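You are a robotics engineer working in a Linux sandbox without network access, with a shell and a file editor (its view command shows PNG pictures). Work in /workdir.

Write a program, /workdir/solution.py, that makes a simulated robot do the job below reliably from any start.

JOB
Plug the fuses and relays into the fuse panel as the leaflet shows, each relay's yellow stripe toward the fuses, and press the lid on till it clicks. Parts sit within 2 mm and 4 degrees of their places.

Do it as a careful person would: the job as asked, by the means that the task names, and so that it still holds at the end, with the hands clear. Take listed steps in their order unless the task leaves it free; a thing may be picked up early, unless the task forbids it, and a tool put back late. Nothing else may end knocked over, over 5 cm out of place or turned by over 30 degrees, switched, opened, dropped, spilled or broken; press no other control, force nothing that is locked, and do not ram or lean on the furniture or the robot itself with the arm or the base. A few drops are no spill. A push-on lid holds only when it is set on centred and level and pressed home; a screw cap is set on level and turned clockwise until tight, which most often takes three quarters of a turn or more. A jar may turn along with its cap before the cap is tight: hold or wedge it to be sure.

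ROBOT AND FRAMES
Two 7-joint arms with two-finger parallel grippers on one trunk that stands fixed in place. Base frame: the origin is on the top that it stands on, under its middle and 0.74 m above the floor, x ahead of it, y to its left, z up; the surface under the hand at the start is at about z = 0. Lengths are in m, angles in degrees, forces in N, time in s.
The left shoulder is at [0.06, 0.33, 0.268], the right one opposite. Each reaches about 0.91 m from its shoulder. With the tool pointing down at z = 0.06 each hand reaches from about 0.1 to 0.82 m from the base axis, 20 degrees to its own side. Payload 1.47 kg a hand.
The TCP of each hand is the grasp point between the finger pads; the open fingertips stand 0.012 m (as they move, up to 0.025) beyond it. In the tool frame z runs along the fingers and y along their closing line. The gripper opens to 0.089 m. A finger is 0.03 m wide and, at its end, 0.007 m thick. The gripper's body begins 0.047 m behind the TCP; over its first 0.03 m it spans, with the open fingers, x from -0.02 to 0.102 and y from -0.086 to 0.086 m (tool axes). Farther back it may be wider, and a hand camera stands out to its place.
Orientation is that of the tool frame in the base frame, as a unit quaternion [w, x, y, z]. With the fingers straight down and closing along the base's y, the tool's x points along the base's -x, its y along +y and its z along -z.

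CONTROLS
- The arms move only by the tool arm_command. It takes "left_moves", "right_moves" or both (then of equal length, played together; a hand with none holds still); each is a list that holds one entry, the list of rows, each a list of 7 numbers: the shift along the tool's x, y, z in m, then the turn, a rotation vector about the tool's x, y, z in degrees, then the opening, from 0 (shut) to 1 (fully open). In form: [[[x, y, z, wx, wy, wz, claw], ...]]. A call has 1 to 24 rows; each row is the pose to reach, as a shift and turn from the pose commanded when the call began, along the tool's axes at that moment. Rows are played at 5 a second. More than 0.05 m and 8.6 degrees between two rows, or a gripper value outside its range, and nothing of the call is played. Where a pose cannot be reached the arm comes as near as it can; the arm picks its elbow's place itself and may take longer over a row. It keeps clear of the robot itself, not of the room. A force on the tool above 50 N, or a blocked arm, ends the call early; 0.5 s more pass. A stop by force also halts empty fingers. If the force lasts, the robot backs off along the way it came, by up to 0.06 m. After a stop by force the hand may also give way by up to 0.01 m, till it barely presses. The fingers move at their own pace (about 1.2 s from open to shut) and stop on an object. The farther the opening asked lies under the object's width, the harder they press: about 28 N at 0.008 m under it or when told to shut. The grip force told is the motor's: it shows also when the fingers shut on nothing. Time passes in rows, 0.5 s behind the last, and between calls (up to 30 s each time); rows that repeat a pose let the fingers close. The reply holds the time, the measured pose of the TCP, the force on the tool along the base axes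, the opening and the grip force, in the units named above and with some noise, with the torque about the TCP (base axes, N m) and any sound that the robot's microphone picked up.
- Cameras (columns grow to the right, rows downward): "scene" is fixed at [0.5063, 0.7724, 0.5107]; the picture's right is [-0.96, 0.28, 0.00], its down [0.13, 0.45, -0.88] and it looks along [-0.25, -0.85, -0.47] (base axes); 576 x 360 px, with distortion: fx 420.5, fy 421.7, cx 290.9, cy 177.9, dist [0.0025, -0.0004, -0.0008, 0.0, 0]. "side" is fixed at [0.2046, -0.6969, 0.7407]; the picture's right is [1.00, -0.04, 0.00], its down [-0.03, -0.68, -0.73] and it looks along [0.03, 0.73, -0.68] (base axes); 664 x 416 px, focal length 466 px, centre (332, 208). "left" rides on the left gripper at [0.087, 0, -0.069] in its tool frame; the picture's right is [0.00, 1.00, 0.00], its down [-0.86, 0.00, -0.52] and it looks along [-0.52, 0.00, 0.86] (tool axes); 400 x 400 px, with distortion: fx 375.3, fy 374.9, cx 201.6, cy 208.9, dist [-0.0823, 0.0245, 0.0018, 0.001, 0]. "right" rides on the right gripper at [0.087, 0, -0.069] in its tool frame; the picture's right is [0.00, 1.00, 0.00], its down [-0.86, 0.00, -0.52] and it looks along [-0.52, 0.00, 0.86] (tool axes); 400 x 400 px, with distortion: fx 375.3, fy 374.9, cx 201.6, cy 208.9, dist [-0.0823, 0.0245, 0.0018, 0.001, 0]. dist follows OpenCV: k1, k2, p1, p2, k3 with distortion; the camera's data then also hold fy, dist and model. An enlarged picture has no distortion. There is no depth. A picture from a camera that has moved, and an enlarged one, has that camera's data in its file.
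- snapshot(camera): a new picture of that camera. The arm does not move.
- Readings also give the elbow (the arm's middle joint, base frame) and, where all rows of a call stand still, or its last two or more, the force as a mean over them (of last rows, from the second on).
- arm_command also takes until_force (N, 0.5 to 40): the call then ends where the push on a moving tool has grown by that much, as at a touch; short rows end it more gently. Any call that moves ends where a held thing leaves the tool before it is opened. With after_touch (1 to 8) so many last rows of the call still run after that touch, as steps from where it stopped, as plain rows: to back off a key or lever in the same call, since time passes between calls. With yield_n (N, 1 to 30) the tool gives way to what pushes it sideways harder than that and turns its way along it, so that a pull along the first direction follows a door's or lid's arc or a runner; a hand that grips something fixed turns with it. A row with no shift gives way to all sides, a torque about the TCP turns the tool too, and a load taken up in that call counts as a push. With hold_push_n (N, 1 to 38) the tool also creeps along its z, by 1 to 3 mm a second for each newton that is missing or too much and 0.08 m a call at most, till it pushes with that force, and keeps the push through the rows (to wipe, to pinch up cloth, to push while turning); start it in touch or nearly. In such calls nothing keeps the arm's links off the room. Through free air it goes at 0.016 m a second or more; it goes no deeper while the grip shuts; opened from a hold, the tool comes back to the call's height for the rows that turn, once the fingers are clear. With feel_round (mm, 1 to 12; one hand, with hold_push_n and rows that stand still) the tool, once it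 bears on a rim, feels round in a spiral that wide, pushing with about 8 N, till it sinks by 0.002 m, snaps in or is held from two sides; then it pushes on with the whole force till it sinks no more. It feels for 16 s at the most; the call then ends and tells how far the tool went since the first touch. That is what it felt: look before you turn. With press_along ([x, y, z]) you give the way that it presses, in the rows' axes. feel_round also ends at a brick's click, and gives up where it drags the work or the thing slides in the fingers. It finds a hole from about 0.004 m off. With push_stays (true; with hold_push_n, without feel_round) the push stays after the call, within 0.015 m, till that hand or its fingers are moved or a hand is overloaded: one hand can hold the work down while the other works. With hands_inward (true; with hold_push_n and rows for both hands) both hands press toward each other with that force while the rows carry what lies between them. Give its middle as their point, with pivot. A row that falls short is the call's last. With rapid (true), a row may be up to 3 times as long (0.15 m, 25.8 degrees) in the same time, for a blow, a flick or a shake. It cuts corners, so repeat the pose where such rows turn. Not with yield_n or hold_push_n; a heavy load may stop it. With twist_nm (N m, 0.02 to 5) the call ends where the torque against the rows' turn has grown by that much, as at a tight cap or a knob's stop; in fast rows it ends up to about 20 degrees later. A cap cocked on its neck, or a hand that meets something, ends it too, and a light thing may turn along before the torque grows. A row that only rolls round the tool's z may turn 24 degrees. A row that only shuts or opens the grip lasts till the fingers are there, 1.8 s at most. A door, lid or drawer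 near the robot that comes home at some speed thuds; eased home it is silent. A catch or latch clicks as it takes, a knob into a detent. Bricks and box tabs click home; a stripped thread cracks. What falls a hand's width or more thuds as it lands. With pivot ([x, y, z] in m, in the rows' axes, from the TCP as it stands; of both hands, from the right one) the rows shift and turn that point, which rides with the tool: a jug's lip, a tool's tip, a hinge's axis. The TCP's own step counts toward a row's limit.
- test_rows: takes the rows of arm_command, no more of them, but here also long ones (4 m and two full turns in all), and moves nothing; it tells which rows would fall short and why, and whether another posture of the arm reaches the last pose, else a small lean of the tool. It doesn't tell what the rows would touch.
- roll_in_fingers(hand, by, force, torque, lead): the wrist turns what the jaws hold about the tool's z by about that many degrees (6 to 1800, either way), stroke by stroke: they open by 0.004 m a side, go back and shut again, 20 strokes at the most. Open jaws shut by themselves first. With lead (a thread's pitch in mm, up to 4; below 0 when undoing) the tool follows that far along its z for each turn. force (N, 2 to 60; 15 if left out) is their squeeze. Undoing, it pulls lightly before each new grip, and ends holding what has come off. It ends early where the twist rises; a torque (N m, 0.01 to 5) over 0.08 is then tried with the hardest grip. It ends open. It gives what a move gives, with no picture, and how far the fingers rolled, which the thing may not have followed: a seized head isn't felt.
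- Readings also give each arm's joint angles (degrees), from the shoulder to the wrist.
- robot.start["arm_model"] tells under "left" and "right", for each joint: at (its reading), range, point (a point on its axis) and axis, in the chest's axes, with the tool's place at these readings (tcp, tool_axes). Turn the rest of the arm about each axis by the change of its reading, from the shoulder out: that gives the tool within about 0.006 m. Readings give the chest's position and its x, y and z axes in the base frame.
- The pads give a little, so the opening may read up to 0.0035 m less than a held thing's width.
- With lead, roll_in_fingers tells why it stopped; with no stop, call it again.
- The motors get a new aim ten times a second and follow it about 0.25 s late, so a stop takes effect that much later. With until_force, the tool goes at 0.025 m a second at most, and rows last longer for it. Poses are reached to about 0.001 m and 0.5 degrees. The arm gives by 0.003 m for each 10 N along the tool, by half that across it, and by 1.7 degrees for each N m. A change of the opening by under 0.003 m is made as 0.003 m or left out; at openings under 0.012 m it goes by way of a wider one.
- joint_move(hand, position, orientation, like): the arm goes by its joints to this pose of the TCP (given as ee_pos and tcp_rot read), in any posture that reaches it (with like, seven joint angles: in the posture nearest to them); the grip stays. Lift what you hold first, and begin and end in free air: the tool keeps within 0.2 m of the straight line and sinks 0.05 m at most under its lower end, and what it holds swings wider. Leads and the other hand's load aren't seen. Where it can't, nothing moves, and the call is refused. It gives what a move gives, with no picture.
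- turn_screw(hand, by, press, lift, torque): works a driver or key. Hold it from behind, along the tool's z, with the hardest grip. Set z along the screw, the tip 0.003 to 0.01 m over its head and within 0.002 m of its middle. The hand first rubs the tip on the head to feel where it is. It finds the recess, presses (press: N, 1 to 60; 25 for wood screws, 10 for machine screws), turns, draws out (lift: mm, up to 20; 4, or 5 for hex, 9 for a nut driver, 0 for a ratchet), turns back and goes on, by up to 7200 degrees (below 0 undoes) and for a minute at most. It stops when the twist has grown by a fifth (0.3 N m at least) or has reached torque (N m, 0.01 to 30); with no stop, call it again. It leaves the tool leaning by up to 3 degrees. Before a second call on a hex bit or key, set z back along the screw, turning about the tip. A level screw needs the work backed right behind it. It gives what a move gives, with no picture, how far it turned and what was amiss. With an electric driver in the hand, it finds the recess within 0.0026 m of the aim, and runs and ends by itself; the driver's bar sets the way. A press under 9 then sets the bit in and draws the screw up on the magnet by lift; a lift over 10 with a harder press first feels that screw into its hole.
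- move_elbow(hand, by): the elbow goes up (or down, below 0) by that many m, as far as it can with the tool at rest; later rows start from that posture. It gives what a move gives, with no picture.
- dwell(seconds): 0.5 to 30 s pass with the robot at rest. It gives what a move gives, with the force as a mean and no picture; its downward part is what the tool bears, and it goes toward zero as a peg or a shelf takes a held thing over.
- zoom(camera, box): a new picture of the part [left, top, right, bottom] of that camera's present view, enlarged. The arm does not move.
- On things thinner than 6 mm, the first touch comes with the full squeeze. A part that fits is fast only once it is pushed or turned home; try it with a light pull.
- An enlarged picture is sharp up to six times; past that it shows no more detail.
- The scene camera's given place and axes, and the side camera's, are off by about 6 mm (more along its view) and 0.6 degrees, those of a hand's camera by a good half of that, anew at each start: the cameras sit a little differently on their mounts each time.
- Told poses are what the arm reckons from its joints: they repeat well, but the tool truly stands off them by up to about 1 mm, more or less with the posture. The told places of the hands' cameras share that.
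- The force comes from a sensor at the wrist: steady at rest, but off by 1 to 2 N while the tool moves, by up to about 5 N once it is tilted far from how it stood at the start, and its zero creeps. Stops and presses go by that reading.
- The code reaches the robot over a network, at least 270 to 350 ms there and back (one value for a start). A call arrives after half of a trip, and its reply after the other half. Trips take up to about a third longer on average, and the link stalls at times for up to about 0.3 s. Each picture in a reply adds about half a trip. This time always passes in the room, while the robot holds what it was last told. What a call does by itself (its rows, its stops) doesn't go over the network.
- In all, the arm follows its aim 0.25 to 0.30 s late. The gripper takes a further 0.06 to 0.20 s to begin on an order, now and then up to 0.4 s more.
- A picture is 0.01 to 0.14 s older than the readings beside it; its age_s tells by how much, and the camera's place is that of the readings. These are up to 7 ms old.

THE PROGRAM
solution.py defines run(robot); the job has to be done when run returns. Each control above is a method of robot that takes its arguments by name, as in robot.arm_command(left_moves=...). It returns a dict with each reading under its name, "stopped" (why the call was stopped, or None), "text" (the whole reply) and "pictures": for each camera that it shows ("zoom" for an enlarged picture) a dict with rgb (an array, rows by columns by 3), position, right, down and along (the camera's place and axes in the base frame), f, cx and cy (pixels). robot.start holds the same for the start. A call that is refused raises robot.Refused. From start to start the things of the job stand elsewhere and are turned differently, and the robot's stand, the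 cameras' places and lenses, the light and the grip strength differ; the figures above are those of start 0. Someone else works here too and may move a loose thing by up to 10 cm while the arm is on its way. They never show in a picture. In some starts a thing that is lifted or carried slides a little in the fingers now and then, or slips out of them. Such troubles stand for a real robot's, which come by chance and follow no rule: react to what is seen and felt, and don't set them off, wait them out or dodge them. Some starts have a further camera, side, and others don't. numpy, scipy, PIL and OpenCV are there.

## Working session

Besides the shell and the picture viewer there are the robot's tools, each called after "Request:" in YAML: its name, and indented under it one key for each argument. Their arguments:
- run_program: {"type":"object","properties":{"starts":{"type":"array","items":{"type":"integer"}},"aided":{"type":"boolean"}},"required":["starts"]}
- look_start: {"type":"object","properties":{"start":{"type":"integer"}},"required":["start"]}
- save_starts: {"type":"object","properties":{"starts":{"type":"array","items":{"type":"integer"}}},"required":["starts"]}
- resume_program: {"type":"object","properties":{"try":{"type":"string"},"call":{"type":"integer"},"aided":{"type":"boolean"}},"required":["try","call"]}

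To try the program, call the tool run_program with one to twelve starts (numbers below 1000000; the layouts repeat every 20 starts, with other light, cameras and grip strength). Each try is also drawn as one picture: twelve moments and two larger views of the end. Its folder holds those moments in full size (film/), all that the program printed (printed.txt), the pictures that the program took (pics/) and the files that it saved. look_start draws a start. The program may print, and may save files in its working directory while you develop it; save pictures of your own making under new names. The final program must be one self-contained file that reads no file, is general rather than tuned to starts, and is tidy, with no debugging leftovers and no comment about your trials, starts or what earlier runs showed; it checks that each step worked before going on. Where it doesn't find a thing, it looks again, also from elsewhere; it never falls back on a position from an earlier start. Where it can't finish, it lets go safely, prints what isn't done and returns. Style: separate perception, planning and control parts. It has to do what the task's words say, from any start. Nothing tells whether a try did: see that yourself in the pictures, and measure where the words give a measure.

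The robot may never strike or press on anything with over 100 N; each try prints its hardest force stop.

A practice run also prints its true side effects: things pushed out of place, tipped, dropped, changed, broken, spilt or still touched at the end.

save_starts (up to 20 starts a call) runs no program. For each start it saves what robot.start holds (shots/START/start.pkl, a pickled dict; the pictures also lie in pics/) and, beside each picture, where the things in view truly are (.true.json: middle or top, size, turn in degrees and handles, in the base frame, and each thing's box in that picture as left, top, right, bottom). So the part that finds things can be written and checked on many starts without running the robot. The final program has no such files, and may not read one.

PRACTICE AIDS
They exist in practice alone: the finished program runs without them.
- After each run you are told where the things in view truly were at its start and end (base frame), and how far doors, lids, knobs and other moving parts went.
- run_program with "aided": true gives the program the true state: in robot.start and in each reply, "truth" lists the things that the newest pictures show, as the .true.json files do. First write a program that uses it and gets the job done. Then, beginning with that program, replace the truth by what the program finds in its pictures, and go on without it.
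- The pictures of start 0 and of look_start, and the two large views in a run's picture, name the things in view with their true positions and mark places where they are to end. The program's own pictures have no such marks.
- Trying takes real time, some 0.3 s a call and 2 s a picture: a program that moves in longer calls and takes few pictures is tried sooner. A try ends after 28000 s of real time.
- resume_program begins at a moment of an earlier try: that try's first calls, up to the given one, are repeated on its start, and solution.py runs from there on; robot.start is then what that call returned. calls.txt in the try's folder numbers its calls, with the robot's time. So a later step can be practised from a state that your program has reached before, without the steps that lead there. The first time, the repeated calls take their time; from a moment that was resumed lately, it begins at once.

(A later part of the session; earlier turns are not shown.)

```bash
cd /workdir && cat src/37_fixtures.py src/40_scene.py src/50_kinematics.py src/52_assign.py
```

```text
# --------------------------------------------------------------------------------------------------
# Perception: the trays, the lid and the leaflet
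# --------------------------------------------------------------------------------------------------

TRAY_OUTLINE = Outline([TRAY], 4 * MM)
HANDLE_OUTLINE = Outline([LID_HANDLE])
LID_OUTLINE = Outline([LID_HANDLE, Box((*PANEL_SIZE, 0.0002), (0, 0, 0.044))])


def fit_tray(view, guess):
    pictures = [EdgePicture(view, guess[:3, 3])]
    rough = search(TRAY_OUTLINE, pictures, [guess], level_offsets(0.02, 2 * MM), 1)[0]
    return refine(TRAY_OUTLINE, pictures, rough, STANDING)


def guess_lids(view):
    """Rough poses of a lid that stands on the table, for all patches that are shaped like its handle."""
    height = LID_HANDLE.top
    guesses = []
    for patch in find_patches(view, height, (0.005, 0.022), (0.044, 0.070)):
        middle, end = view.at_height([patch.pixel, patch.pixel + patch.heading / 2], height)
        guesses.append(upright(middle * [1, 1, 0], bearing_of(end - middle) % 180 - 90))
    return guesses


def fit_lid(views, guess):
    """The lid's pose near a guess, and how well its handle and its top are borne out."""
    pictures = [EdgePicture(view, apply(guess, 0.05 * Z)) for view in views]
    turned = [guess @ turn(Z, yaw) for yaw in range(-6, 7)]
    fits = [refine(LID_OUTLINE, pictures, rough, STANDING)
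            for rough in search(LID_OUTLINE, pictures, turned, level_offsets(8 * MM, MM), 3)]
    scores = [np.mean([agreement(LID_OUTLINE, picture, fit)[0] for picture in pictures]) for fit in fits]
    return fits[np.argmax(scores)], max(scores)


def fit_leaning_lid(views, eye, guess):
    """The pose of a lid that leans on something, and how well it is borne out.

    Its handle is sought on the line from an eye to that of a guess; its top then tells the tilt.
    """
    def tilted(pose, *ranges):
        return [pose @ about(grip, turn(Z, a) @ turn(Y, b) @ turn(X, c)) for a, b, c in itertools.product(*ranges)]

    grip, handle, yaw = LID_HANDLE.pose[:3, 3], apply(guess, LID_HANDLE.top * Z), yaw_of(guess)
    pictures = [EdgePicture(view, handle) for view in views]
    sight = (eye - handle) / (eye - handle)[2]
    poses = [pose for height in np.arange(0.05, 0.125, 0.012)
             for pose in tilted(upright(handle + (height - handle[2]) * sight - grip, yaw),
                                range(-8, 9, 4), range(-45, 46, 15), (-10, 0, 10))]
    fits = []
    for rough in search(HANDLE_OUTLINE, pictures, poses, level_offsets(0.01, 2 * MM, np.arange(-6, 7, 2) * MM), 4):
        poses = tilted(refine(HANDLE_OUTLINE, pictures, rough, LOOSE), (-2, 0, 2), range(-16, 17, 2), (-3, 0, 3))
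        rough = search(LID_OUTLINE, pictures, poses, level_offsets(2 * MM, MM, (-2 * MM, 0, 2 * MM)), 1)[0]
        fits.append(refine(LID_OUTLINE, pictures, rough, LOOSE))
    scores = [np.mean([agreement(LID_OUTLINE, picture, fit)[0] for picture in pictures]) for fit in fits]
    return fits[np.argmax(scores)], max(scores)


def find_leaflet(view):
    """The leaflet's pose, found by the white margin along its lower edge and sides, or None."""
    white = blur(np.log(view.rgb.min(-1).astype(np.float32) + 20), 1)
    half = LEAFLET_SIZE[1] / 2
    rim = np.array([(0, y, 0, -1, 0, 0) for y in np.linspace(-half + 0.01, half - 0.01, 24)]
                   + [(x, side * half, 0, 0, side, 0) for x in np.linspace(0.01, 0.12, 8) for side in (-1, 1)])
    best = upright((0.52, 0, 0.002), 0)
    for reach_x, reach_y, reach_yaw, pitch in ((0.15, 0.3, 21, 0.008), (0.012, 0.012, 3, 0.002)):
        offsets = grid(np.arange(-reach_x, reach_x, pitch), np.arange(-reach_y, reach_y, pitch), [0])
        offsets = offsets.reshape(-1, 1, 3)
        found = []
        for yaw in np.arange(-reach_yaw, reach_yaw + 0.1, pitch * 250):
            foot = best @ turn(Z, yaw)
            inner, outer = (apply(foot @ LEAFLET_SLANT, rim[:, :3] + way * (pitch / 2 + 2 * MM) * rim[:, 3:])
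                            + offsets for way in (-1, 1))
            steps = np.clip(view.sample(inner, white) - view.sample(outer, white), -0.6, 0.6)
            scores = (steps * view.frames(outer)).mean(1)
            found.append((scores.max(), shift(offsets[scores.argmax(), 0]) @ foot))
        score, best = max(found, key=lambda entry: entry[0])
    return best @ LEAFLET_SLANT if score > 0.25 else None


def find_plan(view, place, reach, pitch):
    """The drawing of the panel from above on the leaflet: its pose and its scale, or None."""
    points = plane_grid(place, *reach, pitch)
    grey = view.sample(points, view.grey())
    size = round(0.06 / pitch)
    paper = cv2.morphologyEx(grey, cv2.MORPH_CLOSE, np.ones((size, size)))
    dark = ((grey < 0.75 * paper) & view.frames(points)).astype(np.uint8)
    contours = cv2.findContours(dark, cv2.RETR_LIST, cv2.CHAIN_APPROX_SIMPLE)[0]
    for contour in contours:
        if cv2.contourArea(contour) < (0.03 / pitch) ** 2:
            cv2.fillPoly(dark, [contour], 1)
    size = round(0.008 / pitch) * 2 + 1
    dark = cv2.morphologyEx(dark, cv2.MORPH_OPEN, np.ones((size, size)))
    found = []
    for contour in cv2.findContours(dark, cv2.RETR_EXTERNAL, cv2.CHAIN_APPROX_SIMPLE)[0]:
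        corner, sides = np.reshape(cv2.boundingRect(contour), (2, 2))[:, ::-1]
        scales = sides * pitch / PANEL_SIZE
        fullness = cv2.contourArea(contour) / np.prod(sides - 1)
        if fullness > 0.92 and scales.min() > 0.3 and abs(scales[0] / scales[1] - 1) < 0.1:
            middle = (corner + (sides - 1) / 2 - (np.array(grey.shape) - 1) / 2) * pitch
            found.append((fullness, place @ shift(np.r_[middle, 0]), np.r_[scales, 1]))
    return max(found, key=lambda entry: entry[0])[1:] if found else None


def read_plan(view, plan, scales):
    """For each socket the colour that the plan shows and the light on it, or None if it is unclear."""
    def values_at(place, reach_x, reach_y):
        return view.sample(apply(plan, plane_grid(shift(place), reach_x, reach_y, 0.5 * MM) * scales)).reshape(-1, 3)

    colours = {}
    for name, place in SOCKETS.items():
        if name[0] == FUSE.letter:
            swatch, aside = values_at(place, 0.008, 0.0015), 0.012
        else:
            swatch, aside = values_at(place + 0.003 * X, 0.005, 0.008), 0.022
        colour = np.median(swatch, axis=0)
        if np.percentile(abs(swatch - colour).max(1), 70) > 25:
            return None
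        colours[name] = colour, np.mean([values_at(place + way * aside * Y, 0.005, MM)[:, 1] for way in (-1, 1)])
    return colours
# --------------------------------------------------------------------------------------------------
# Perception: what is known of the scene
# --------------------------------------------------------------------------------------------------


@dataclass(eq=False)
class Part:
    """A fuse or a relay: level if it rests on the table alone, known if its pose is sure.

    It keeps the samples of its colour, the sockets it did not latch in, the places where it was laid
    down, and the poses of the tool in which it could not be taken.
    """
    kind: Kind
    pose: np.ndarray
    samples: list = field(default_factory=list)
    misfits: list = field(default_factory=list)
    laid_at: list = field(default_factory=list)
    tried: list = field(default_factory=list)
    level: bool = False
    known: bool = False

    @property
    def middle(self):
        return apply(self.pose, self.kind.middle)

    def boxes(self):
        return [box.moved(self.pose) for box in self.kind.boxes]

    def corners(self):
        return apply(self.pose, self.kind.corners)

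    def note_colour(self, view):
        sample = sample_colour(view, self.kind, self.pose)
        if sample is not None:
            self.samples.append(sample)

    def may_look(self, tone):
        return not self.samples or any(length((tones_of(rgb) - tone)[1:]) < 0.15 for rgb, _ in self.samples)


@dataclass
class Scene:
    """Where things are. Parts are forgotten after trouble, until they are found again."""
    panel: np.ndarray = None
    lid: np.ndarray = None
    lid_stand: np.ndarray = None
    leaflet: np.ndarray = None
    trays: list = field(default_factory=list)
    plan: dict = field(default_factory=dict)
    loose: list = field(default_factory=list)
    forgotten: list = field(default_factory=list)
    seated: dict = field(default_factory=dict)

    def add(self, part):
        """Take in a part that was found; if one lay there before, this is the same one."""
        old = self.forgotten_near(part, 0.025)
        if old is not None:
            self.forgotten.remove(old)
            part.misfits, part.laid_at, part.tried = old.misfits, old.laid_at, old.tried
        self.loose.append(part)

    def forgotten_near(self, part, reach):
        return next((old for old in reversed(self.forgotten)
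                     if old.kind is part.kind and length((old.middle - part.middle)[:2]) < reach), None)

    def forget(self, parts):
        self.forgotten += parts
        self.loose = [part for part in self.loose if part not in parts]

    def is_expected(self, part):
        """Whether one look will do for a part: nothing went wrong yet, or it lies where one did before."""
        old = self.forgotten_near(part, 8 * MM)
        return not self.forgotten or (old is not None and old.known and not old.tried)

    def socket(self, name):
        """The pose of a part that is pressed home."""
        return self.panel @ shift(SOCKETS[name]) @ PINS_DOWN

    def supports(self):
        """All that a part could come to lie on."""
        boxes = [TRAY.moved(tray) for tray in self.trays]
        boxes += [part.kind.body.moved(part.pose) for part in self.seated.values()]
        if self.panel is not None:
            boxes += [box.moved(self.panel) for box in PANEL_BOXES]
        if self.lid is not None:
            boxes += [LID_SHELL.moved(self.lid), LID_HANDLE.moved(self.lid)]
        return boxes

    def tall_things(self):
        return ROBOT_BODY + ([] if self.leaflet is None else [LEAFLET_STAND.moved(self.leaflet)])

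    def fixtures(self):
        return self.supports() + self.tall_things()

    def obstacles(self, but=None):
        return self.fixtures() + [box for part in self.loose if part is not but for box in part.boxes()]

    def could_lean(self, part):
        """Whether a part lies so close to something that it need not rest on the table alone."""
        return clearance(self.obstacles(but=part), apply(part.pose, part.kind.surface)) < 4 * MM

    def missing(self, kind):
        """How many parts of a kind are neither seated nor known to lie about."""
        return sum(name[0] == kind.letter for name in SOCKETS) - sum(part.kind is kind for part in self.parts())

    def is_complete(self):
        return self.lid is not None and not self.missing(FUSE) and not self.missing(RELAY)

    def parts(self):
        return [*self.loose, *self.seated.values()]

    def accounts_for(self, part):
        """Whether a part that was seen is one that is known already."""
        return any(other is not part and length(other.middle - part.middle) < 0.015 for other in self.parts())

    def explains(self, place, tone):
        """Whether a known part of about this colour is at a place."""
        return any(length((part.middle - place)[:2]) < 0.022 and part.may_look(tone) for part in self.parts())

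    def floor_under(self, place):
        return max([0] + [box.top for box in self.supports()
                          if 0.01 < box.top < place[2] and box.distance(np.r_[place[:2], box.top]) < MM])

    def ground_at(self, view, pixel):
        """The place under a part that shows at a pixel: on the table or on top of something."""
        for box in sorted(self.supports(), key=lambda box: -box.top):
            place = view.at_height([pixel], box.top + 0.012)[0] - 0.012 * Z
            if box.top > 0.01 and box.distance(place - MM * Z) < 0:
                return place
        return view.at_height([pixel], 0.015)[0] * [1, 1, 0]

# --------------------------------------------------------------------------------------------------
# Planning: postures
# --------------------------------------------------------------------------------------------------


class Kinematics:
    """An arm's joint chain, used to choose postures with the elbow up and no joint at its end."""

    def __init__(self, start, side):
        model = start["arm_model"][side]
        chest = pose_of(np.array(start["chest axes"]).T, start["chest position"])
        self.zero = np.array(model["at"])
        self.low, self.high = np.array(model["range"]).T
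        self.points = apply(chest, model["point"])
        self.axes = np.array(model["axis"]) @ chest[:3, :3].T
        self.axes /= length(self.axes, axis=1, keepdims=True)
        tool = Rotation.from_matrix(np.array(model["tool_axes"]).T).as_matrix()
        self.tool = chest @ pose_of(tool, model["tcp"])
        self.shoulder = self.points[0]

    def forward(self, joints):
        """The tool's pose, and a point and the direction of each joint's axis."""
        turns = Rotation.from_rotvec(self.axes * np.radians(joints - self.zero)[:, None])
        pose, points, axes = np.eye(4), np.empty((7, 3)), np.empty((7, 3))
        for k, rotation in enumerate(turns.as_matrix()):
            points[k], axes[k] = apply(pose, self.points[k]), pose[:3, :3] @ self.axes[k]
            pose = pose @ pose_of(rotation, self.points[k] - rotation @ self.points[k])
        return pose @ self.tool, points, axes

    def converge(self, target, joints, swivel):
        liked = np.array([0, 0, swivel, 0, 0, 0, 0])
        weight = np.array([0, 0, 0.3, 0, 0.09, 0, 0])
        for count in range(40):
            tool, points, axes = self.forward(joints)
            twist = Rotation.from_matrix(target[:3, :3] @ tool[:3, :3].T).as_rotvec()
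            error = np.r_[target[:3, 3] - tool[:3, 3], 0.3 * twist]
            jacobian = np.vstack([np.cross(axes, tool[:3, 3] - points).T, 0.3 * axes.T])
            undo = jacobian.T @ inverse(jacobian @ jacobian.T + 1e-4 * np.eye(6))
            change = undo @ error
            if count < 32:
                change += (np.eye(7) - undo @ jacobian) @ (weight * np.radians(liked - joints))
            joints = joints + np.degrees(change) / max(1, abs(change).max() / 0.4)
        joints[6] = (joints[6] + 180) % 360 - 180
        return joints if length(error) < MM else None

    def solve(self, target):
        """Joint angles that reach the pose, or None."""
        bearing = bearing_of(apply(target, -0.25 * Z) - self.shoulder)
        roll = 180 + self.axes[0, 2] * (bearing - yaw_of(target @ TOOL_DOWN))
        seed = np.array([self.axes[0, 2] * bearing, 0, 0, 110, 0, 80, roll])
        for swivel in (0, 40, -40):
            joints = self.converge(target, seed, swivel)
            if joints is None:
                break
            if np.minimum(joints - self.low, self.high - joints).min() > 4 and abs(joints[4]) < 100:
                return joints
        return None
# --------------------------------------------------------------------------------------------------
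# Planning: which part goes into which socket
# --------------------------------------------------------------------------------------------------

UNKNOWN_COLOUR = (np.full(3, 128), 100)
MISFIT_COST = 40


def colour_traits(rgb, light):
    """Hue (as a direction), saturation, and the logarithm of lightness."""
    red, green, blue = rgb
    hue = np.array([red - (green + blue) / 2, 0.866 * (green - blue)])
    return np.r_[hue / (length(hue) + 1e-6), np.ptp(rgb) / (max(rgb) + 1),
                 np.log(max(rgb) + 5) - 0.6 * np.log(light + 5)]


def colour_costs(swatches, parts):
    """How unlike each swatch and each part are. Lightness is judged against each set's own mean."""
    wanted = np.array([colour_traits(*swatch) for swatch in swatches])
    seen = np.array([np.median([colour_traits(*sample) for sample in part.samples or [UNKNOWN_COLOUR]], axis=0)
                     for part in parts])
    for traits in (wanted, seen):
        traits[:, 3] -= traits[:, 3].mean()
    apart = (wanted[:, None] - seen) ** 2
    vivid = np.clip(wanted[:, 2:3] / 0.5, 0, 1) ** 4
    hue = 12 * np.log1p(apart[..., :2].sum(-1) * vivid / 0.5 ** 2)
    return hue + apart[..., 2:] @ (1 / np.square([0.25, 0.2]))


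def choose_part(scene, socket):
    """The loose part for a socket, its closest rival, and by how much it is the better choice."""
    names = [name for name in SOCKETS if name[0] == socket[0]]
    parts = [part for part in scene.parts() if part.kind.letter == socket[0]]
    costs = colour_costs([scene.plan[name] for name in names], parts)
    costs += MISFIT_COST * np.array([[part.misfits.count(name) for part in parts] for name in names])
    rows = [k for k, name in enumerate(names) if name not in scene.seated]
    costs = costs[rows][:, :len(rows)]
    row = rows.index(names.index(socket))
    totals = []
    for column in range(len(rows)):
        rest = np.delete(np.delete(costs, row, 0), column, 1)
        totals.append(costs[row, column] + rest[linear_sum_assignment(rest)].sum())
    order = np.argsort(totals)
    if len(order) == 1:
        return parts[0], None, np.inf
    return parts[order[0]], parts[order[1]], totals[order[1]] - totals[order[0]]
```

```bash
cd /workdir && cat src/54_grasps.py src/56_views.py src/70_arm.py
```

```text
# --------------------------------------------------------------------------------------------------
# Planning: grasps
# --------------------------------------------------------------------------------------------------

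CRUISING_HEIGHT = 0.18
FLOOR_GAP = 1.5 * MM
LEAST_ROOM = 1.0 * MM
# The share of a part's body that the giving hand covers; the rest is for the taking hand.
GIVER_SHARE = 0.43


@dataclass
class Grasp:
    """Where a thing is in the tool's frame. With a shove, the shut fingers stand beside it to push it."""
    in_hand: np.ndarray
    width: float
    opening: float
    cost: float = 0.0
    shove: np.ndarray = field(default_factory=lambda: np.zeros(3))

    def tcp_for(self, pose):
        return pose @ inverse(self.in_hand)


def hand_at(tcp, opening):
    return apply(tcp, hand_points(round(opening / MM)))


def drawn_back(tcp):
    """The pose drawn back along the fingers, up to the height at which the hands travel."""
    return tcp @ shift(Z * min(0, (CRUISING_HEIGHT - tcp[2, 3]) / min(tcp[2, 2], -0.4)))


def room_to_reach(obstacles, tcp, opening):
    """The room that a hand has on its way in to a pose."""
    room = 0.01
    for back in (0, 0.012, 0.04, 0.1, 0.16):
        if room >= LEAST_ROOM:
            room = clearance(obstacles, hand_at(tcp @ shift(-back * Z), opening), room)
    return room


def grasp_at(part, tool, along, lift, play):
    """A grasp with the tool so turned, off the part's middle by along, its tips lift over the floor."""
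    local = apply(inverse(tool), part.corners())
    width = np.ptp(local[:, 1])
    middle = apply(inverse(tool), part.middle)
    tcp = tool @ shift((middle[0] + along, local[:, 1].min() + width / 2, middle[2]))
    tips = [(x, side * (width / 2 + play + 7 * MM), finger_reach(width))
            for x in (-PAD_HALF_WIDTH, PAD_HALF_WIDTH) for side in (-1, 1)]
    floor = max(part.corners()[:, 2].min(), 0) + FLOOR_GAP + lift
    tcp = tcp @ shift(Z * (floor - apply(tcp, tips)[:, 2].min()) / tool[2, 2])
    return Grasp(inverse(tcp) @ part.pose, width, width + 2 * play, cost=0.002 / play)


def pinched(kind, in_hand, opening):
    """The grasp once the pads have shut on a part: it sits square to them and midway between them."""
    axis = in_hand[:3, abs(in_hand[1, :3]).argmax()]
    in_hand = about(apply(in_hand, kind.middle), turn_toward(axis * np.sign(axis[1]), Y)) @ in_hand
    across = apply(in_hand, kind.corners)[:, 1]
    return Grasp(shift(-Y * (across.min() + across.max()) / 2) @ in_hand, np.ptp(across), opening)


def pad_contact(kind, grasp):
    """How many points of a part's surface come to lie against the worse of the two pads."""
    x, y, z = apply(grasp.in_hand, kind.surface).T
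    between = (abs(x) < PAD_HALF_WIDTH - MM) & (z < finger_reach(grasp.width) - 2 * MM)
    return min((between & (side * y > grasp.width / 2 - 3 * MM)).sum() for side in (-1, 1))


def ranked(scene, part, families):
    """The best new grasp with enough room from each family, the best first.

    Room counts for more with each time that the part could not be taken.
    """
    near = [thing for thing in scene.obstacles(but=part)
            if thing.distance(part.middle) < 0.1 + 2 * thing.top]
    chosen = []
    for family in families:
        rated = []
        for grasp in sorted(family, key=lambda grasp: grasp.cost):
            if rated and grasp.cost >= min(other.cost for other in rated):
                break
            tcp = grasp.tcp_for(part.pose)
            if any(is_near(tcp, failed, 8 * MM, 12) for failed in part.tried):
                continue
            room = min(room_to_reach(near, shift(share * grasp.shove) @ tcp, grasp.opening)
                       for share in np.linspace(0, 1, 1 + int(length(grasp.shove) / 0.012)))
            if room >= LEAST_ROOM:
                grasp.cost += max(0, 4 - room / MM) * (1 + len(part.tried))
                rated.append(grasp)
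        chosen += sorted(rated, key=lambda grasp: grasp.cost)[:1]
    return sorted(chosen, key=lambda grasp: grasp.cost)


def giving_grasps(scene, part):
    """Grasps of a flat-lying part from above that leave its head free for the other hand."""
    kind, up = part.kind, part.kind.flat_side(part.pose)
    if up is None:
        return []
    along = PAD_HALF_WIDTH + (0.5 - GIVER_SHARE) * kind.size[2]
    lifts = (0,) if kind is FUSE else (4 * MM, 9 * MM)
    return ranked(scene, part, [[grasp_at(part, frame(part.pose[:3, 2], -up), along, lift, play)
                                 for lift in lifts for play in (6.5 * MM, 3.5 * MM)]])


def shifting_grasps(scene, part):
    """Grasps of any sort that are good enough to take a part to a freer place."""
    def family(tool, cost):
        for along, lift, play in itertools.product((0, -7 * MM, 7 * MM, -14 * MM, 14 * MM),
                                                   (0, 4 * MM, 9 * MM), (6 * MM, 3 * MM)):
            grasp = grasp_at(part, tool, along, lift, play)
            contact = pad_contact(part.kind, grasp)
            if contact >= 6:
                grasp.cost += cost + 10 / contact + abs(along) / 0.02
                yield grasp

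    families = []
    for axis in part.pose[:3, :3].T:
        slope = 90 - angle_between(axis, Z)
        if abs(slope) > 50:
            continue
        for way, skew, tilt, lean in itertools.product((1, -1), (0, -15, 15, -30, 30), range(-45, 46, 15),
                                                       {0, round(np.clip(slope, -30, 30) / 6) * 6}):
            tool = (turn(Z, bearing_of(way * axis) - 90 + skew) @ turn(X, way * lean) @ turn(Y, tilt)
                    @ TOOL_DOWN)
            families.append(family(tool, angle_between(tool[:3, 1], way * axis) / 10 + abs(tilt) / 20))
    return ranked(scene, part, families)


def shoves(scene, part, distances, tilts):
    """Ways of pushing a part out of a tight place by one of the distances, with shut and tilted fingers."""
    def family(tool, shove, cost):
        ahead = shove / length(shove)
        hand = hand_at(tool, 0)
        low = hand[:, 2].min()
        tip = np.r_[hand[hand[:, 2] < low + 4 * MM, :2].mean(0), low - FLOOR_GAP]
        for aside, lift in itertools.product(np.array([0, -5, 5, -10, 10]) * MM, lifts):
            place = np.r_[part.middle[:2], floor + lift] + aside * np.cross(Z, ahead) - tip
            while clearance(part.boxes(), hand + place) < 3 * MM:
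                place -= 2 * MM * ahead
            yield Grasp(inverse(placed(tool, place)) @ part.pose, 0, 0, cost + (abs(aside) + lift) / 0.012, shove)

    surface = apply(part.pose, part.kind.surface)
    floor = max(surface[:, 2].min(), 0)
    lifts = [lift * MM for lift in (0, 4, 7) if floor + lift * MM < surface[:, 2].max() - 5 * MM]
    obstacles = scene.obstacles(but=part)
    families = []
    for heading, far in itertools.product(range(0, 360, 15), distances):
        shove = apply(turn(Z, heading), far * X)
        passing = min(clearance(obstacles, surface + share * shove + MM * Z) for share in (0.25, 0.5, 0.75, 1))
        if passing > 0 and (part.middle + shove)[0] > min(0.06, part.middle[0]):
            cost = far / 0.05 - room_on_table(obstacles, part.middle + shove) / (5 * MM)
            families += [family(turn(Z, heading + yaw) @ turn(Y, tilt) @ TOOL_DOWN, shove, cost + abs(tilt) / 20)
                         for yaw in range(0, 360, 90) for tilt in tilts]
    return ranked(scene, part, families)


def room_on_table(obstacles, spots):
    """How free places are; a tall thing counts as nearer than it is."""
    return np.minimum(0.06, np.min([thing.distance(spots) - min(thing.top, 0.16) / 2 for thing in obstacles], 0))


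def laying_tilt(kind, grasp):
    """How to tilt the tool so that the part in it lies flat, or topples so after a short drop."""
    options = []
    for side, limit in itertools.product(kind.sides_up(), (60, 45, 30)):
        up = grasp.in_hand[:3, :3] @ side
        tool = TOOL_DOWN @ turn_toward(up, -Z, limit)
        low = apply(tool @ grasp.in_hand, kind.corners)[:, 2].min()
        drop = max(0, low - hand_at(tool, grasp.opening)[:, 2].min() + FLOOR_GAP)
        origin = np.r_[-apply(tool @ grasp.in_hand, kind.middle)[:2], drop - low]
        options.append((drop / MM + angle_between(tool[:3, :3] @ up, Z) / 2, placed(tool, origin)))
    return min(options, key=lambda option: option[0])[1]


def free_spots(obstacles, near, shoulder):
    """Places on the table with room all round for a hand, the best first."""
    spots = grid(np.arange(0.14, 0.47, 0.025), np.arange(-0.425, 0.43, 0.025), [0]).reshape(-1, 3)
    room = room_on_table(obstacles, spots)
    across = np.maximum(0, -np.sign(shoulder[1]) * spots[:, 1])
    costs = length((spots - near)[:, :2], axis=1) + 2 * across - 8 * room
    return [spots[k] for k in np.argsort(costs) if room[k] > 0.025]


def laying_poses(scene, part, grasp, near, shoulder):
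    """Poses of the tool that lay a held part on a new free spot, its pins across the arm's reach."""
    tool = laying_tilt(part.kind, grasp)
    pins = bearing_of((tool @ grasp.in_hand)[:3, 2])
    obstacles = scene.obstacles(but=part)
    for spot in free_spots(obstacles, near, shoulder):
        for across in (90, -90, 135, -135, 45, -45, 180):
            tcp = upright(spot, bearing_of(spot - shoulder) + across - pins) @ tool
            if (all(length(spot - place) > 0.04 for place in part.laid_at)
                    and room_to_reach(obstacles, tcp, grasp.opening) > 8 * MM):
                yield tcp


def lying_flat(kind, pose, yaw=0):
    """The pose of a part once it has toppled onto its side, and turned by so much."""
    yaw += bearing_of(pose[:3, 2]) - bearing_of(FLAT[:3, 2])
    return kind.resting(FLAT, apply(pose, kind.middle) * [1, 1, 0], yaw)


def lid_grasps():
    tool = shift((0, 0, 0.071)) @ TOOL_DOWN
    return [Grasp(inverse(turn(Z, yaw) @ tool), 2 * LID_HANDLE.half[0], 0.034) for yaw in (90, -90)]


def giving_pose(sign):
    """Where a hand holds a part out, with the head up and toward the other arm."""
    return frame((sign * Y - Z) / 2 ** 0.5, (-sign * Y - Z) / 2 ** 0.5, (0.30, 0, CRUISING_HEIGHT))


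def taking_grasp(kind, giver, in_hand):
    """The other hand's grasp of a part that is held out: square to it and just short of the giver's pads."""
    pins = in_hand[:3, 2] * [1, 0, 1]
    tool = placed(turn_toward(X, pins) @ frame(-np.sign(giver[0, 1]) * Y, X), apply(in_hand, kind.middle))
    opening = kind.size[1] + 0.016
    tips = apply(tool, [(0, side * (opening / 2 + 7 * MM), finger_reach(0)) for side in (-1, 1)])
    tool = tool @ shift(-Z * (tips[:, 0].max() + PAD_HALF_WIDTH + 1.5 * MM) / tool[0, 2])
    return Grasp(inverse(tool) @ in_hand, kind.size[1], opening)


def head_cover(kind, grasp):
    """How far the fingers reach over a part's head."""
    return finger_reach(0) - apply(grasp.in_hand, -kind.size[2] * Z)[2]
# --------------------------------------------------------------------------------------------------
# Planning: where to look from
# --------------------------------------------------------------------------------------------------

SURVEY_SPOTS = [np.array([x, sign * y, 0]) for sign in (-1, 1)
                for x, y in ((0.44, 0.1), (0.44, 0.36), (0.18, 0.42), (0.18, 0.1))]


def in_work_area(place):
    return -0.04 < place[0] < 0.66 and abs(place[1]) < 0.62


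def looking_at(target, distance, heading, slant):
    """A camera's pose; it looks toward the heading, by the slant away from straight down."""
    return upright(target, heading) @ turn(Y, -slant) @ frame(Y, -Z) @ shift(-distance * Z)


def around(place, reach):
    return Box((2 * reach, 2 * reach, 0.02), place).corners()


def overhead_views(spot):
    return [looking_at(spot, 0.46, heading, 0) for heading in (0, 30, -30, 180)]


def slanted_views(spot, heading):
    return [looking_at(spot, 0.42, heading + more, 25) for more in (0, 35, -35, 70, -70)]


def calibration_views(panel, swing):
    return [looking_at(panel[:3, 3], distance, heading + swing, slant) for distance, heading, slant in
            ((0.22, 0, 0), (0.2, 0, 31), (0.25, 0, 50), (0.22, 90, 31), (0.22, 180, 31), (0.22, -90, 31))]


def watching_views(panel, sign):
    """Views from an arm's own side on what the other hand holds over the panel."""
    return [looking_at(panel[:3, 3], 0.42, yaw_of(panel) - sign * heading, slant)
            for slant in (58, 45) for heading in (90, 110, 125)]


def close_views(scene, part, earlier):
    """Views of a part, first those that show most of it and differ enough from the earlier ones."""
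    points = apply(part.pose, part.kind.surface[::7]) + 2 * MM * Z
    things = scene.obstacles(but=part)
    rated = []
    for heading, slant in itertools.product(range(0, 360, 30), (12, 32)):
        camera = looking_at(part.middle, 0.32, heading, slant)
        hidden = np.any([thing.hides(camera[:3, 3], points) for thing in things], 0).mean()
        apart = min((angle_between(camera[:3, 2], view.pose[:3, 2]) for view in earlier), default=90)
        rated.append((hidden + max(0, 1 - apart / 50) - slant / 1000, camera))
    return [camera for _, camera in sorted(rated, key=lambda entry: entry[0])]
# --------------------------------------------------------------------------------------------------
# Control: one arm
# --------------------------------------------------------------------------------------------------

MAX_ROWS = 24
GIVE_PER_NEWTON = 0.3 * MM
EMPTY_GRIP = 4 * MM
# How far the opening may be off the width of a thing that sits square between the pads.
SQUARE_GRIP = 1.3 * MM


class Trouble(Exception):
    """A step did not work out."""


@dataclass
class Load:
    """What a hand holds: a part, or else the lid."""
    grasp: Grasp
    part: Part = None

    @property
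    def name(self):
        return "lid" if self.part is None else self.part.kind.name


class Arm:
    """One arm with its gripper and camera.

    Its poses are in the frame that both arms share, except for the pose that the robot last told
    and the one that it was last ordered to, which are in the arm's own reckoning.
    """

    def __init__(self, robot, side):
        self.robot, self.side = robot, side
        self.sign = 1 if side == "left" else -1
        self.kinematics = Kinematics(robot.start, side)
        self.world = np.eye(4)
        self.mount = np.eye(4)
        self.claw = 1.0
        self.load = None
        self.watching = None
        self.snapped = False
        self.note(robot.start)
        self.picture = robot.start["pictures"][side]
        self.camera = inverse(self.told) @ View(self.picture).told

    def note(self, reply, ordered=None):
        """Take in a reply. Where the arm did not follow an order, the next starts from where it is."""
        self.told = pose_of(
            Rotation.from_quat(np.roll(reply[f"{self.side}_tcp_rot"], -1)).as_matrix(),
            reply[f"{self.side}_ee_pos"])
        self.force = np.array(reply[f"{self.side}_wrist_force"])
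        self.opening = reply[f"{self.side}_opening"]
        self.joints = np.array(reply[f"{self.side}_joint angles"])
        self.time, self.stopped = reply["time_s"], reply["stopped"]
        followed = ordered is not None and not self.stopped and is_near(self.told, ordered, 1.8 * MM, 1.2)
        self.ordered = ordered if followed else self.told
        heard = " ".join(line for line in reply["text"].splitlines() if line.startswith("heard"))
        self.snapped |= "snap" in heard or "click" in heard
        if self.load is not None and self.opening < EMPTY_GRIP:
            lost, self.load = self.load, None
            raise Trouble(f"the {lost.name} slipped out of the {self.side} hand")

    @property
    def tcp(self):
        return self.world @ self.told

    def is_at(self, target, reach, angle):
        return is_near(self.tcp, target, reach, angle)

    def posture_for(self, target):
        return self.kinematics.solve(inverse(self.world) @ target)

    def reaches(self, target):
        """Whether the arm gets to a pose and to the pose drawn back from it, clear of the other arm."""
        other_shoulder = self.kinematics.shoulder * [1, -1, 1]
        return all(length((pose[:3, 3] - other_shoulder)[:2]) > 0.21 and self.posture_for(pose) is not None
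                   for pose in (target, drawn_back(target)))

    def play(self, steps, **options):
        rows = [[*map(float, step), self.claw] for step in steps]
        ordered = None if "hold_push_n" in options else self.ordered @ step_pose(steps[-1])
        self.note(self.robot.arm_command(**{f"{self.side}_moves": [rows]}, **options), ordered)

    def move(self, target, stride=0.04, **options):
        """Go in a straight line, as far as the arm can."""
        step = step_between(self.world @ self.ordered, target)
        count = int(np.ceil(max(length(step[:3]) / stride, length(step[3:]) / 8) - 1e-3))
        for left in range(count, 0, -MAX_ROWS):
            step = step_between(self.world @ self.ordered, target) / left
            if self.stopped and left < count or length(step[:3]) > 0.05 or length(step[3:]) > 8.5:
                return
            self.play([k * step for k in range(1, min(left, MAX_ROWS) + 1)], **options)

    def move_exactly(self, target):
        for _ in range(2):
            self.move(target)
            if self.is_at(target, 1.2 * MM, 0.8):
                return
        if not self.is_at(target, 2 * MM, 1.2):
            raise Trouble(f"the {self.side} arm fell short of its aim")

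    def feel_to(self, target, force, stride=4 * MM):
        """Go slowly in a straight line until something is touched. Tells how much way is left."""
        self.move(target, stride, until_force=force)
        return gap_between(self.tcp, target)[0]

    def nudge(self, vector):
        self.move(shift(vector) @ self.world @ self.ordered, stride=5 * MM)

    def press(self, force, give=2):
        """Press along the fingers, giving way sideways."""
        self.play(np.zeros((9, 6)), hold_push_n=force, yield_n=give)

    def ease_off(self):
        self.press(1, give=1)

    def feel_round(self, force):
        """Feel round for the way in and press on where it is found."""
        self.play(np.zeros((5, 6)), hold_push_n=force, feel_round=4)

    def swing(self, target, obstacles=()):
        """Go by the joints if that keeps the hand off the obstacles. Tells whether it arrived."""
        if self.is_at(target, 2 * MM, 1):
            return True
        told, like = inverse(self.world) @ target, self.posture_for(target)
        if like is None:
            return False
        for share in np.linspace(0, 1, 16)[1:-1]:
            tcp = self.world @ self.kinematics.forward(self.joints + share * (like - self.joints))[0]
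            if clearance(obstacles, hand_at(tcp, self.opening)) < 0.025:
                return False
        orientation = np.roll(Rotation.from_matrix(told[:3, :3]).as_quat(), 1)
        try:
            self.note(self.robot.joint_move(hand=self.side, position=told[:3, 3].tolist(),
                                            orientation=orientation.tolist(), like=like.tolist()), told)
        except self.robot.Refused:
            return False
        return self.is_at(target, 5 * MM, 3)

    def draw_back(self, stride=0.04):
        if self.tcp[2, 3] < CRUISING_HEIGHT - 5 * MM:
            self.move(drawn_back(self.tcp), stride)

    def grip(self, width):
        claw = float(np.clip(width / FULL_OPENING, 0, 1))
        if claw != self.claw:
            self.claw = claw
            self.wait()

    def wait(self):
        self.play(np.zeros((1, 6)))

    def grips_squarely(self):
        return abs(self.opening - self.load.grasp.width) < SQUARE_GRIP

    def tool_for_camera(self, camera):
        return camera @ inverse(self.camera @ self.mount)

    def look(self, points=None):
        """A picture from the hand's camera, enlarged to the given points."""
        if points is None:
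            picture = self.robot.snapshot(camera=self.side)["pictures"][self.side]
        else:
            whole = View(self.picture)
            whole.pose = self.tcp @ self.camera @ self.mount
            pixels = whole.project(points)
            side = int(np.clip(np.ptp(pixels, axis=0).max(), whole.size[0] / 6, whole.size[0]))
            corner = (pixels.min(0) + pixels.max(0) - side) / 2
            left, top = np.clip(corner, 0, whole.size - side).astype(int).tolist()
            reply = self.robot.zoom(camera=self.side, box=[left, top, left + side, top + side])
            picture = reply["pictures"]["zoom"]
        return View(picture, self.world, self.mount)
```

```bash
cd /workdir && cat src/72_cell.py src/74_scout.py
```

```text
# --------------------------------------------------------------------------------------------------
# Control: both arms in the scene
# --------------------------------------------------------------------------------------------------


class Cell:
    """The two arms and the scene that they move through."""

    def __init__(self, robot):
        self.scene = Scene()
        self.arms = [Arm(robot, side) for side in ("left", "right")]

    def other(self, arm):
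        return self.arms[arm is self.arms[0]]

    def time(self):
        return max(arm.time for arm in self.arms)

    def fingers(self):
        return [box.moved(arm.tcp) for arm in self.arms for box in finger_boxes(arm.opening)]

    def arms_for(self, place):
        """Both arms, first the one that has the place at a better distance."""
        return sorted(self.arms, key=lambda arm: abs(length((place - arm.kinematics.shoulder)[:2]) - 0.33))

    def travel(self, arm, target):
        """Draw back, swing over and come in along the fingers. Tells whether the arm arrived."""
        over = drawn_back(target)
        if not arm.reaches(target):
            return False
        arm.draw_back()
        if not arm.swing(over, self.scene.fixtures()):
            hub = upright((0.32, 0.24 * arm.sign, 0.28), 180) @ TOOL_DOWN
            if not (arm.swing(hub) and arm.swing(over)):
                return False
        arm.move(target)
        return arm.is_at(target, 3 * MM, 2)

    def go(self, arm, target):
        if not self.travel(arm, target):
            raise Trouble(f"the {arm.side} arm found no way")

    def park(self, arm):
        place = upright((0.24, 0.54 * arm.sign, 0.32), -70 * arm.sign) @ TOOL_DOWN
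        if not arm.is_at(place, 0.02, 10):
            self.go(arm, place)

    def aim(self, arm, cameras):
        """Take a hand's camera to the first of these poses that works out. Tells whether one did."""
        self.park(self.other(arm))
        if arm.load is None:
            arm.draw_back()
            arm.grip(FULL_OPENING)
        tools = (arm.tool_for_camera(camera) for camera in cameras)
        return any(clearance(self.scene.fixtures(), hand_at(tool, FULL_OPENING)) > 0.02 and self.travel(arm, tool)
                   for tool in tools)

    def aim_either(self, cameras):
        """The arm whose camera could be taken to one of these poses, or None."""
        for camera in cameras:
            for arm in self.arms_for(camera[:3, 3]):
                if arm.reaches(arm.tool_for_camera(camera)) and self.aim(arm, [camera]):
                    return arm
        return None

    def look(self, arm, points=None):
        """A picture that knows which fixtures and fingers may be in its way."""
        view = arm.look(points)
        view.blockers = self.scene.fixtures() + self.fingers()
        return view
# --------------------------------------------------------------------------------------------------
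# Control: looking round
# --------------------------------------------------------------------------------------------------

SURE_FIT = 0.72
FAIR_FIT = 0.55
CLEAR_CHOICE = 7
# After so many seconds the program stops looking for things.
PATIENCE = 6000


class Scout:
    """Takes the cameras to where they are needed and keeps the scene up to date."""

    def __init__(self, cell):
        self.cell, self.scene = cell, cell.scene
        self.first_views = {}

    def get_bearings(self):
        self.find_panel()
        self.calibrate()
        self.find_trays()
        self.read_leaflet()

    def find_panel(self):
        for spot in ((0.3, -0.04, 0), (0.3, 0.14, 0), (0.3, -0.2, 0), (0.42, 0, 0), (0.2, 0, 0)):
            arm = self.cell.aim_either(overhead_views(spot))
            self.scene.panel = arm and find_panel(self.cell.look(arm))
            if self.scene.panel is not None:
                return
        raise Trouble("the panel was not found")

    def calibrate(self):
        """Calibrate both cameras on the panel, which also puts both arms into one frame."""
        panels = [self.calibrate_camera(arm) for arm in self.cell.arms]
        self.scene.panel = upright(np.r_[np.mean(panels, 0)[:2, 3], PANEL_HEIGHT], yaw_of(np.mean(panels, 0)))
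        for arm, panel in zip(self.cell.arms, panels):
            arm.world = shift(self.scene.panel[:3, 3] - panel[:3, 3])

    def calibrate_camera(self, arm):
        panel, views = self.scene.panel, []
        for swing in (0, 30):
            options = [[camera] for camera in calibration_views(panel, swing)]
            for cameras in options + [watching_views(panel, arm.sign)]:
                if self.cell.aim(arm, cameras):
                    views.append(arm.look(Box((0.085, 0.18, 0), pose=panel).corners()))
            found = calibrate(views, panel)
            if found is not None:
                arm.watching = arm.tcp
                arm.mount = found[0]
                return found[1]
        raise Trouble(f"the {arm.side} camera could not be calibrated")

    def find_trays(self):
        for arm in self.cell.arms:
            guess = self.scene.panel @ shift(TRAY_OFFSET * [1, arm.sign, 1])
            arm = self.cell.aim_either(overhead_views(guess[:3, 3]))
            if arm is not None:
                guess = fit_tray(arm.look(around(guess[:3, 3], 0.085)), guess)
            self.scene.trays.append(guess)

    def read_leaflet(self):
        for y in self.scene.panel[1, 3] + np.array([-0.04, 0.12, -0.2, 0.28]):
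            for distance, slant in ((0.5, 45), (0.46, 35)):
                arm = self.cell.aim_either([looking_at((0.6, y, 0.12), distance, 0, slant)])
                leaflet = arm and find_leaflet(arm.look())
                if leaflet is not None and self.read_plan(leaflet):
                    return
        raise Trouble("the leaflet could not be read")

    def read_plan(self, leaflet):
        """Face the leaflet and read its plan of the panel. Tells whether that worked."""
        middle = apply(leaflet, 0.14 * X)
        arm = self.cell.aim_either([looking_at(middle, far, yaw_of(leaflet), 45) for far in (0.48, 0.42)])
        view = arm and arm.look()
        leaflet = view and find_leaflet(view)
        if leaflet is None:
            return False
        self.scene.leaflet = leaflet
        found = find_plan(view, leaflet @ shift(0.15 * X), (0.17, 0.23), 0.8 * MM)
        if found is not None:
            view = arm.look(Box((0.10, 0.16, 0), pose=found[0]).corners())
            found = find_plan(view, found[0], (0.04, 0.075), 0.2 * MM)
        self.scene.plan = found and read_plan(view, *found)
        return self.scene.plan is not None

    def survey(self):
        """Find what is missing: first from above, then from other sides.

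        The first views from above are kept, to tell later on where something has changed.
        """
        scene = self.scene
        spots = sorted(SURVEY_SPOTS, key=lambda spot: length(spot - scene.panel[:3, 3] - 0.1 * X))
        rounds = [overhead_views] + [functools.partial(slanted_views, heading=heading) for heading in (180, 90, -90)]
        for views in rounds:
            doubtful = []
            for number, spot in enumerate(spots):
                if self.cell.time() > PATIENCE:
                    raise Trouble("it has taken too long")
                if scene.is_complete() and len(self.first_views) == len(spots):
                    return
                arm = self.cell.aim_either(views(spot))
                view = arm and self.cell.look(arm)
                first = self.first_views.setdefault(number, view)
                if view is not None:
                    handles = self.spot_lid(arm, view) if scene.lid is None else []
                    doubtful += self.spot_parts(arm, view, first, thorough=views is not overhead_views)
                    if scene.lid is None and scene.lid_stand is not None:
                        self.spot_leaning_lid(view, handles)
            self.clear_up(doubtful)
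        if not scene.is_complete():
            raise Trouble("not all parts were found" if scene.lid is not None else "the lid was not found")

    def spot_lid(self, arm, view):
        """Look for the lid standing on the table. Returns the guesses, the likeliest first."""
        fits = sorted((fit_lid([view], guess) for guess in guess_lids(view)), key=lambda fit: -fit[1])
        for pose, score in fits[:2]:
            if score > 0.38 and self.scene.lid is None:
                pose, score = fit_lid([arm.look(LID_SHELL.moved(pose).corners())], pose)
                if score > FAIR_FIT:
                    self.scene.lid = self.scene.lid_stand = pose
        view.blockers += self.scene.supports()
        return [pose for pose, _ in fits]

    def spot_leaning_lid(self, view, guesses):
        """Look from both ends at what may be the handle of a lid that has come down on the panel."""
        for guess in [guess for guess in guesses if length(guess[:2, 3] - self.scene.panel[:2, 3]) < 0.2][:2]:
            handle = apply(guess, LID_HANDLE.top * Z)
            views = []
            for heading in (90, -90):
                arm = self.cell.aim_either(slanted_views(handle, yaw_of(guess) + heading))
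                if arm is not None:
                    views.append(self.look_at_lid(arm, around(handle, 0.13)))
            pose, score = fit_leaning_lid(views, view.eye, guess) if len(views) == 2 else (None, 0)
            if score > 0.4:
                self.scene.lid = pose
                return

    def look_at_lid(self, arm, points):
        """A picture of the lid, which must not count as being in its own way."""
        view = arm.look(points)
        view.blockers = self.cell.fingers()
        return view

    def spot_parts(self, arm, view, first, thorough):
        """Take a closer look at each unexplained patch. Returns the doubtful ones and their promise."""
        scene, doubtful, seen = self.scene, [], 0
        patches = find_patches(view, 0.015, (0.006, 0.036), (0.014, 0.045))
        fresh = changed_patches(patches, view, first)
        for patch in sorted(patches, key=lambda patch: patch not in fresh):
            if seen == 8 or not (scene.missing(FUSE) or scene.missing(RELAY)):
                break
            place = scene.ground_at(view, patch.pixel)
            likely = patch in fresh or (patch.strength > 0.018 and place[2] == 0)
            if (not (likely or thorough and patch.strength > 0.008) or scene.explains(place, patch.tone)
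                    or not in_work_area(place) or not view.frames(place + 0.02 * Z, 25)
                    or not view.shows((place + 0.02 * Z)[None])[0]):
                continue
            seen += 1
            close = self.cell.look(arm, around(place + 0.01 * Z, 0.036))
            score, kind, pose = fit_part([close], place, scene.fixtures())
            part = Part(kind, pose)
            if score > SURE_FIT and scene.accounts_for(part):
                continue
            if score > SURE_FIT and scene.missing(kind) and scene.is_expected(part):
                scene.add(part)
                self.settle(part, [close])
            elif score > 0.45 or patch in fresh:
                part.pose = pose if score > SURE_FIT else kind.resting(FLAT, place, 0)
                doubtful.append((score + 0.5 * (patch in fresh), part))
        return doubtful

    def clear_up(self, doubtful):
        """Inspect the most promising of the doubtful finds, each place once."""
        scene, inspected = self.scene, []
        for _, part in sorted(doubtful, key=lambda entry: -entry[0]):
            if len(inspected) == 6 or not (scene.missing(FUSE) or scene.missing(RELAY)):
                return
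            if not scene.accounts_for(part) and all(length((part.middle - place)[:2]) > 0.02 for place in inspected):
                inspected.append(part.middle)
                scene.add(part)
                self.inspect(part)

    def settle(self, part, views):
        """Take a part to rest on the table where it must do so, or where that fits as well."""
        score = rate_part(part.kind, [EdgePicture(view, part.middle) for view in views], part.pose)
        distance, angle = gap_between(part.pose, part.kind.levelled(part.pose))
        free = not self.scene.could_lean(part)
        part.known = len(views) > 1
        part.level = False
        if (free and distance < 0.012) or (distance < 3 * MM and angle < 6):
            level_score, pose = refit_part(views, part.kind, part.pose, level=True)
            if level_score > score - (0.1 if free else 0.03):
                part.pose, part.level = pose, True
                part.known |= free and not part.tried and part.kind.flat_side(pose) is not None
        for view in views:
            part.note_colour(view)

    def inspect(self, part):
        """Fit a part afresh to two or three close views. Tells whether it is there; if not it is forgotten."""
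        scene, views, score = self.scene, [], 0
        place = part.middle * [1, 1, 0] + Z * scene.floor_under(part.middle)
        kinds = [kind for kind in (FUSE, RELAY) if scene.missing(kind) + (kind is part.kind) > 0]
        for _ in range(3):
            arm = self.cell.aim_either(close_views(scene, part, views))
            if arm is not None:
                views.append(self.cell.look(arm, around(part.middle, 0.042)))
            if len(views) > 1:
                score, kind, pose = fit_anyhow(views, place, kinds, scene.obstacles(but=part))
                if not 0.45 < score < SURE_FIT:
                    break
        if score > FAIR_FIT + 0.08 and kind in kinds:
            part.kind, part.pose = kind, pose
            if not scene.accounts_for(part):
                self.settle(part, views)
                return True
        part.known = False
        scene.forget([part])
        return False

    def confirm(self, arm, part):
        """Check with the hand over a part that it still lies there, and take its exact place."""
        view = self.cell.look(arm, around(part.middle, 0.033))
        score, pose = refit_part([view], part.kind, part.pose, part.level)
        if score < FAIR_FIT:
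            raise Trouble(f"a {part.kind.name} is not where it was seen")
        part.pose = pose
        part.note_colour(view)

    def see_held(self, arm):
        """See from both hands how a part sits in the fingers. Returns the two views."""
        kind, grasp = arm.load.part.kind, arm.load.grasp
        for _ in range(2):
            corners = kind.body.moved(arm.tcp @ grasp.in_hand).grown(0.014).corners()
            views = [self.cell.look(hand, corners) for hand in (arm, self.cell.other(arm))]
            score, in_hand = fit_held(views, kind, arm.tcp, grasp.in_hand)
            if score > 0.45:
                grasp.in_hand = in_hand
                return views
        arm.wait()
        raise Trouble(f"the {kind.name} could not be made out in the fingers")

    def choose(self, socket):
        """The part for a socket, with more looks at it and its rival if their colours are close."""
        compared = []
        while True:
            self.survey()
            part, rival, margin = choose_part(self.scene, socket)
            doubts = [other for other in self.scene.loose if not other.samples and other.kind is part.kind]
            doubts += [part, rival] if margin < CLEAR_CHOICE else [] if part.known else [part]
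            doubts = [other for other in doubts if other not in compared]
            if not doubts or len(compared) > 8:
                return part
            compared.append(doubts[0])
            self.inspect(doubts[0])
```

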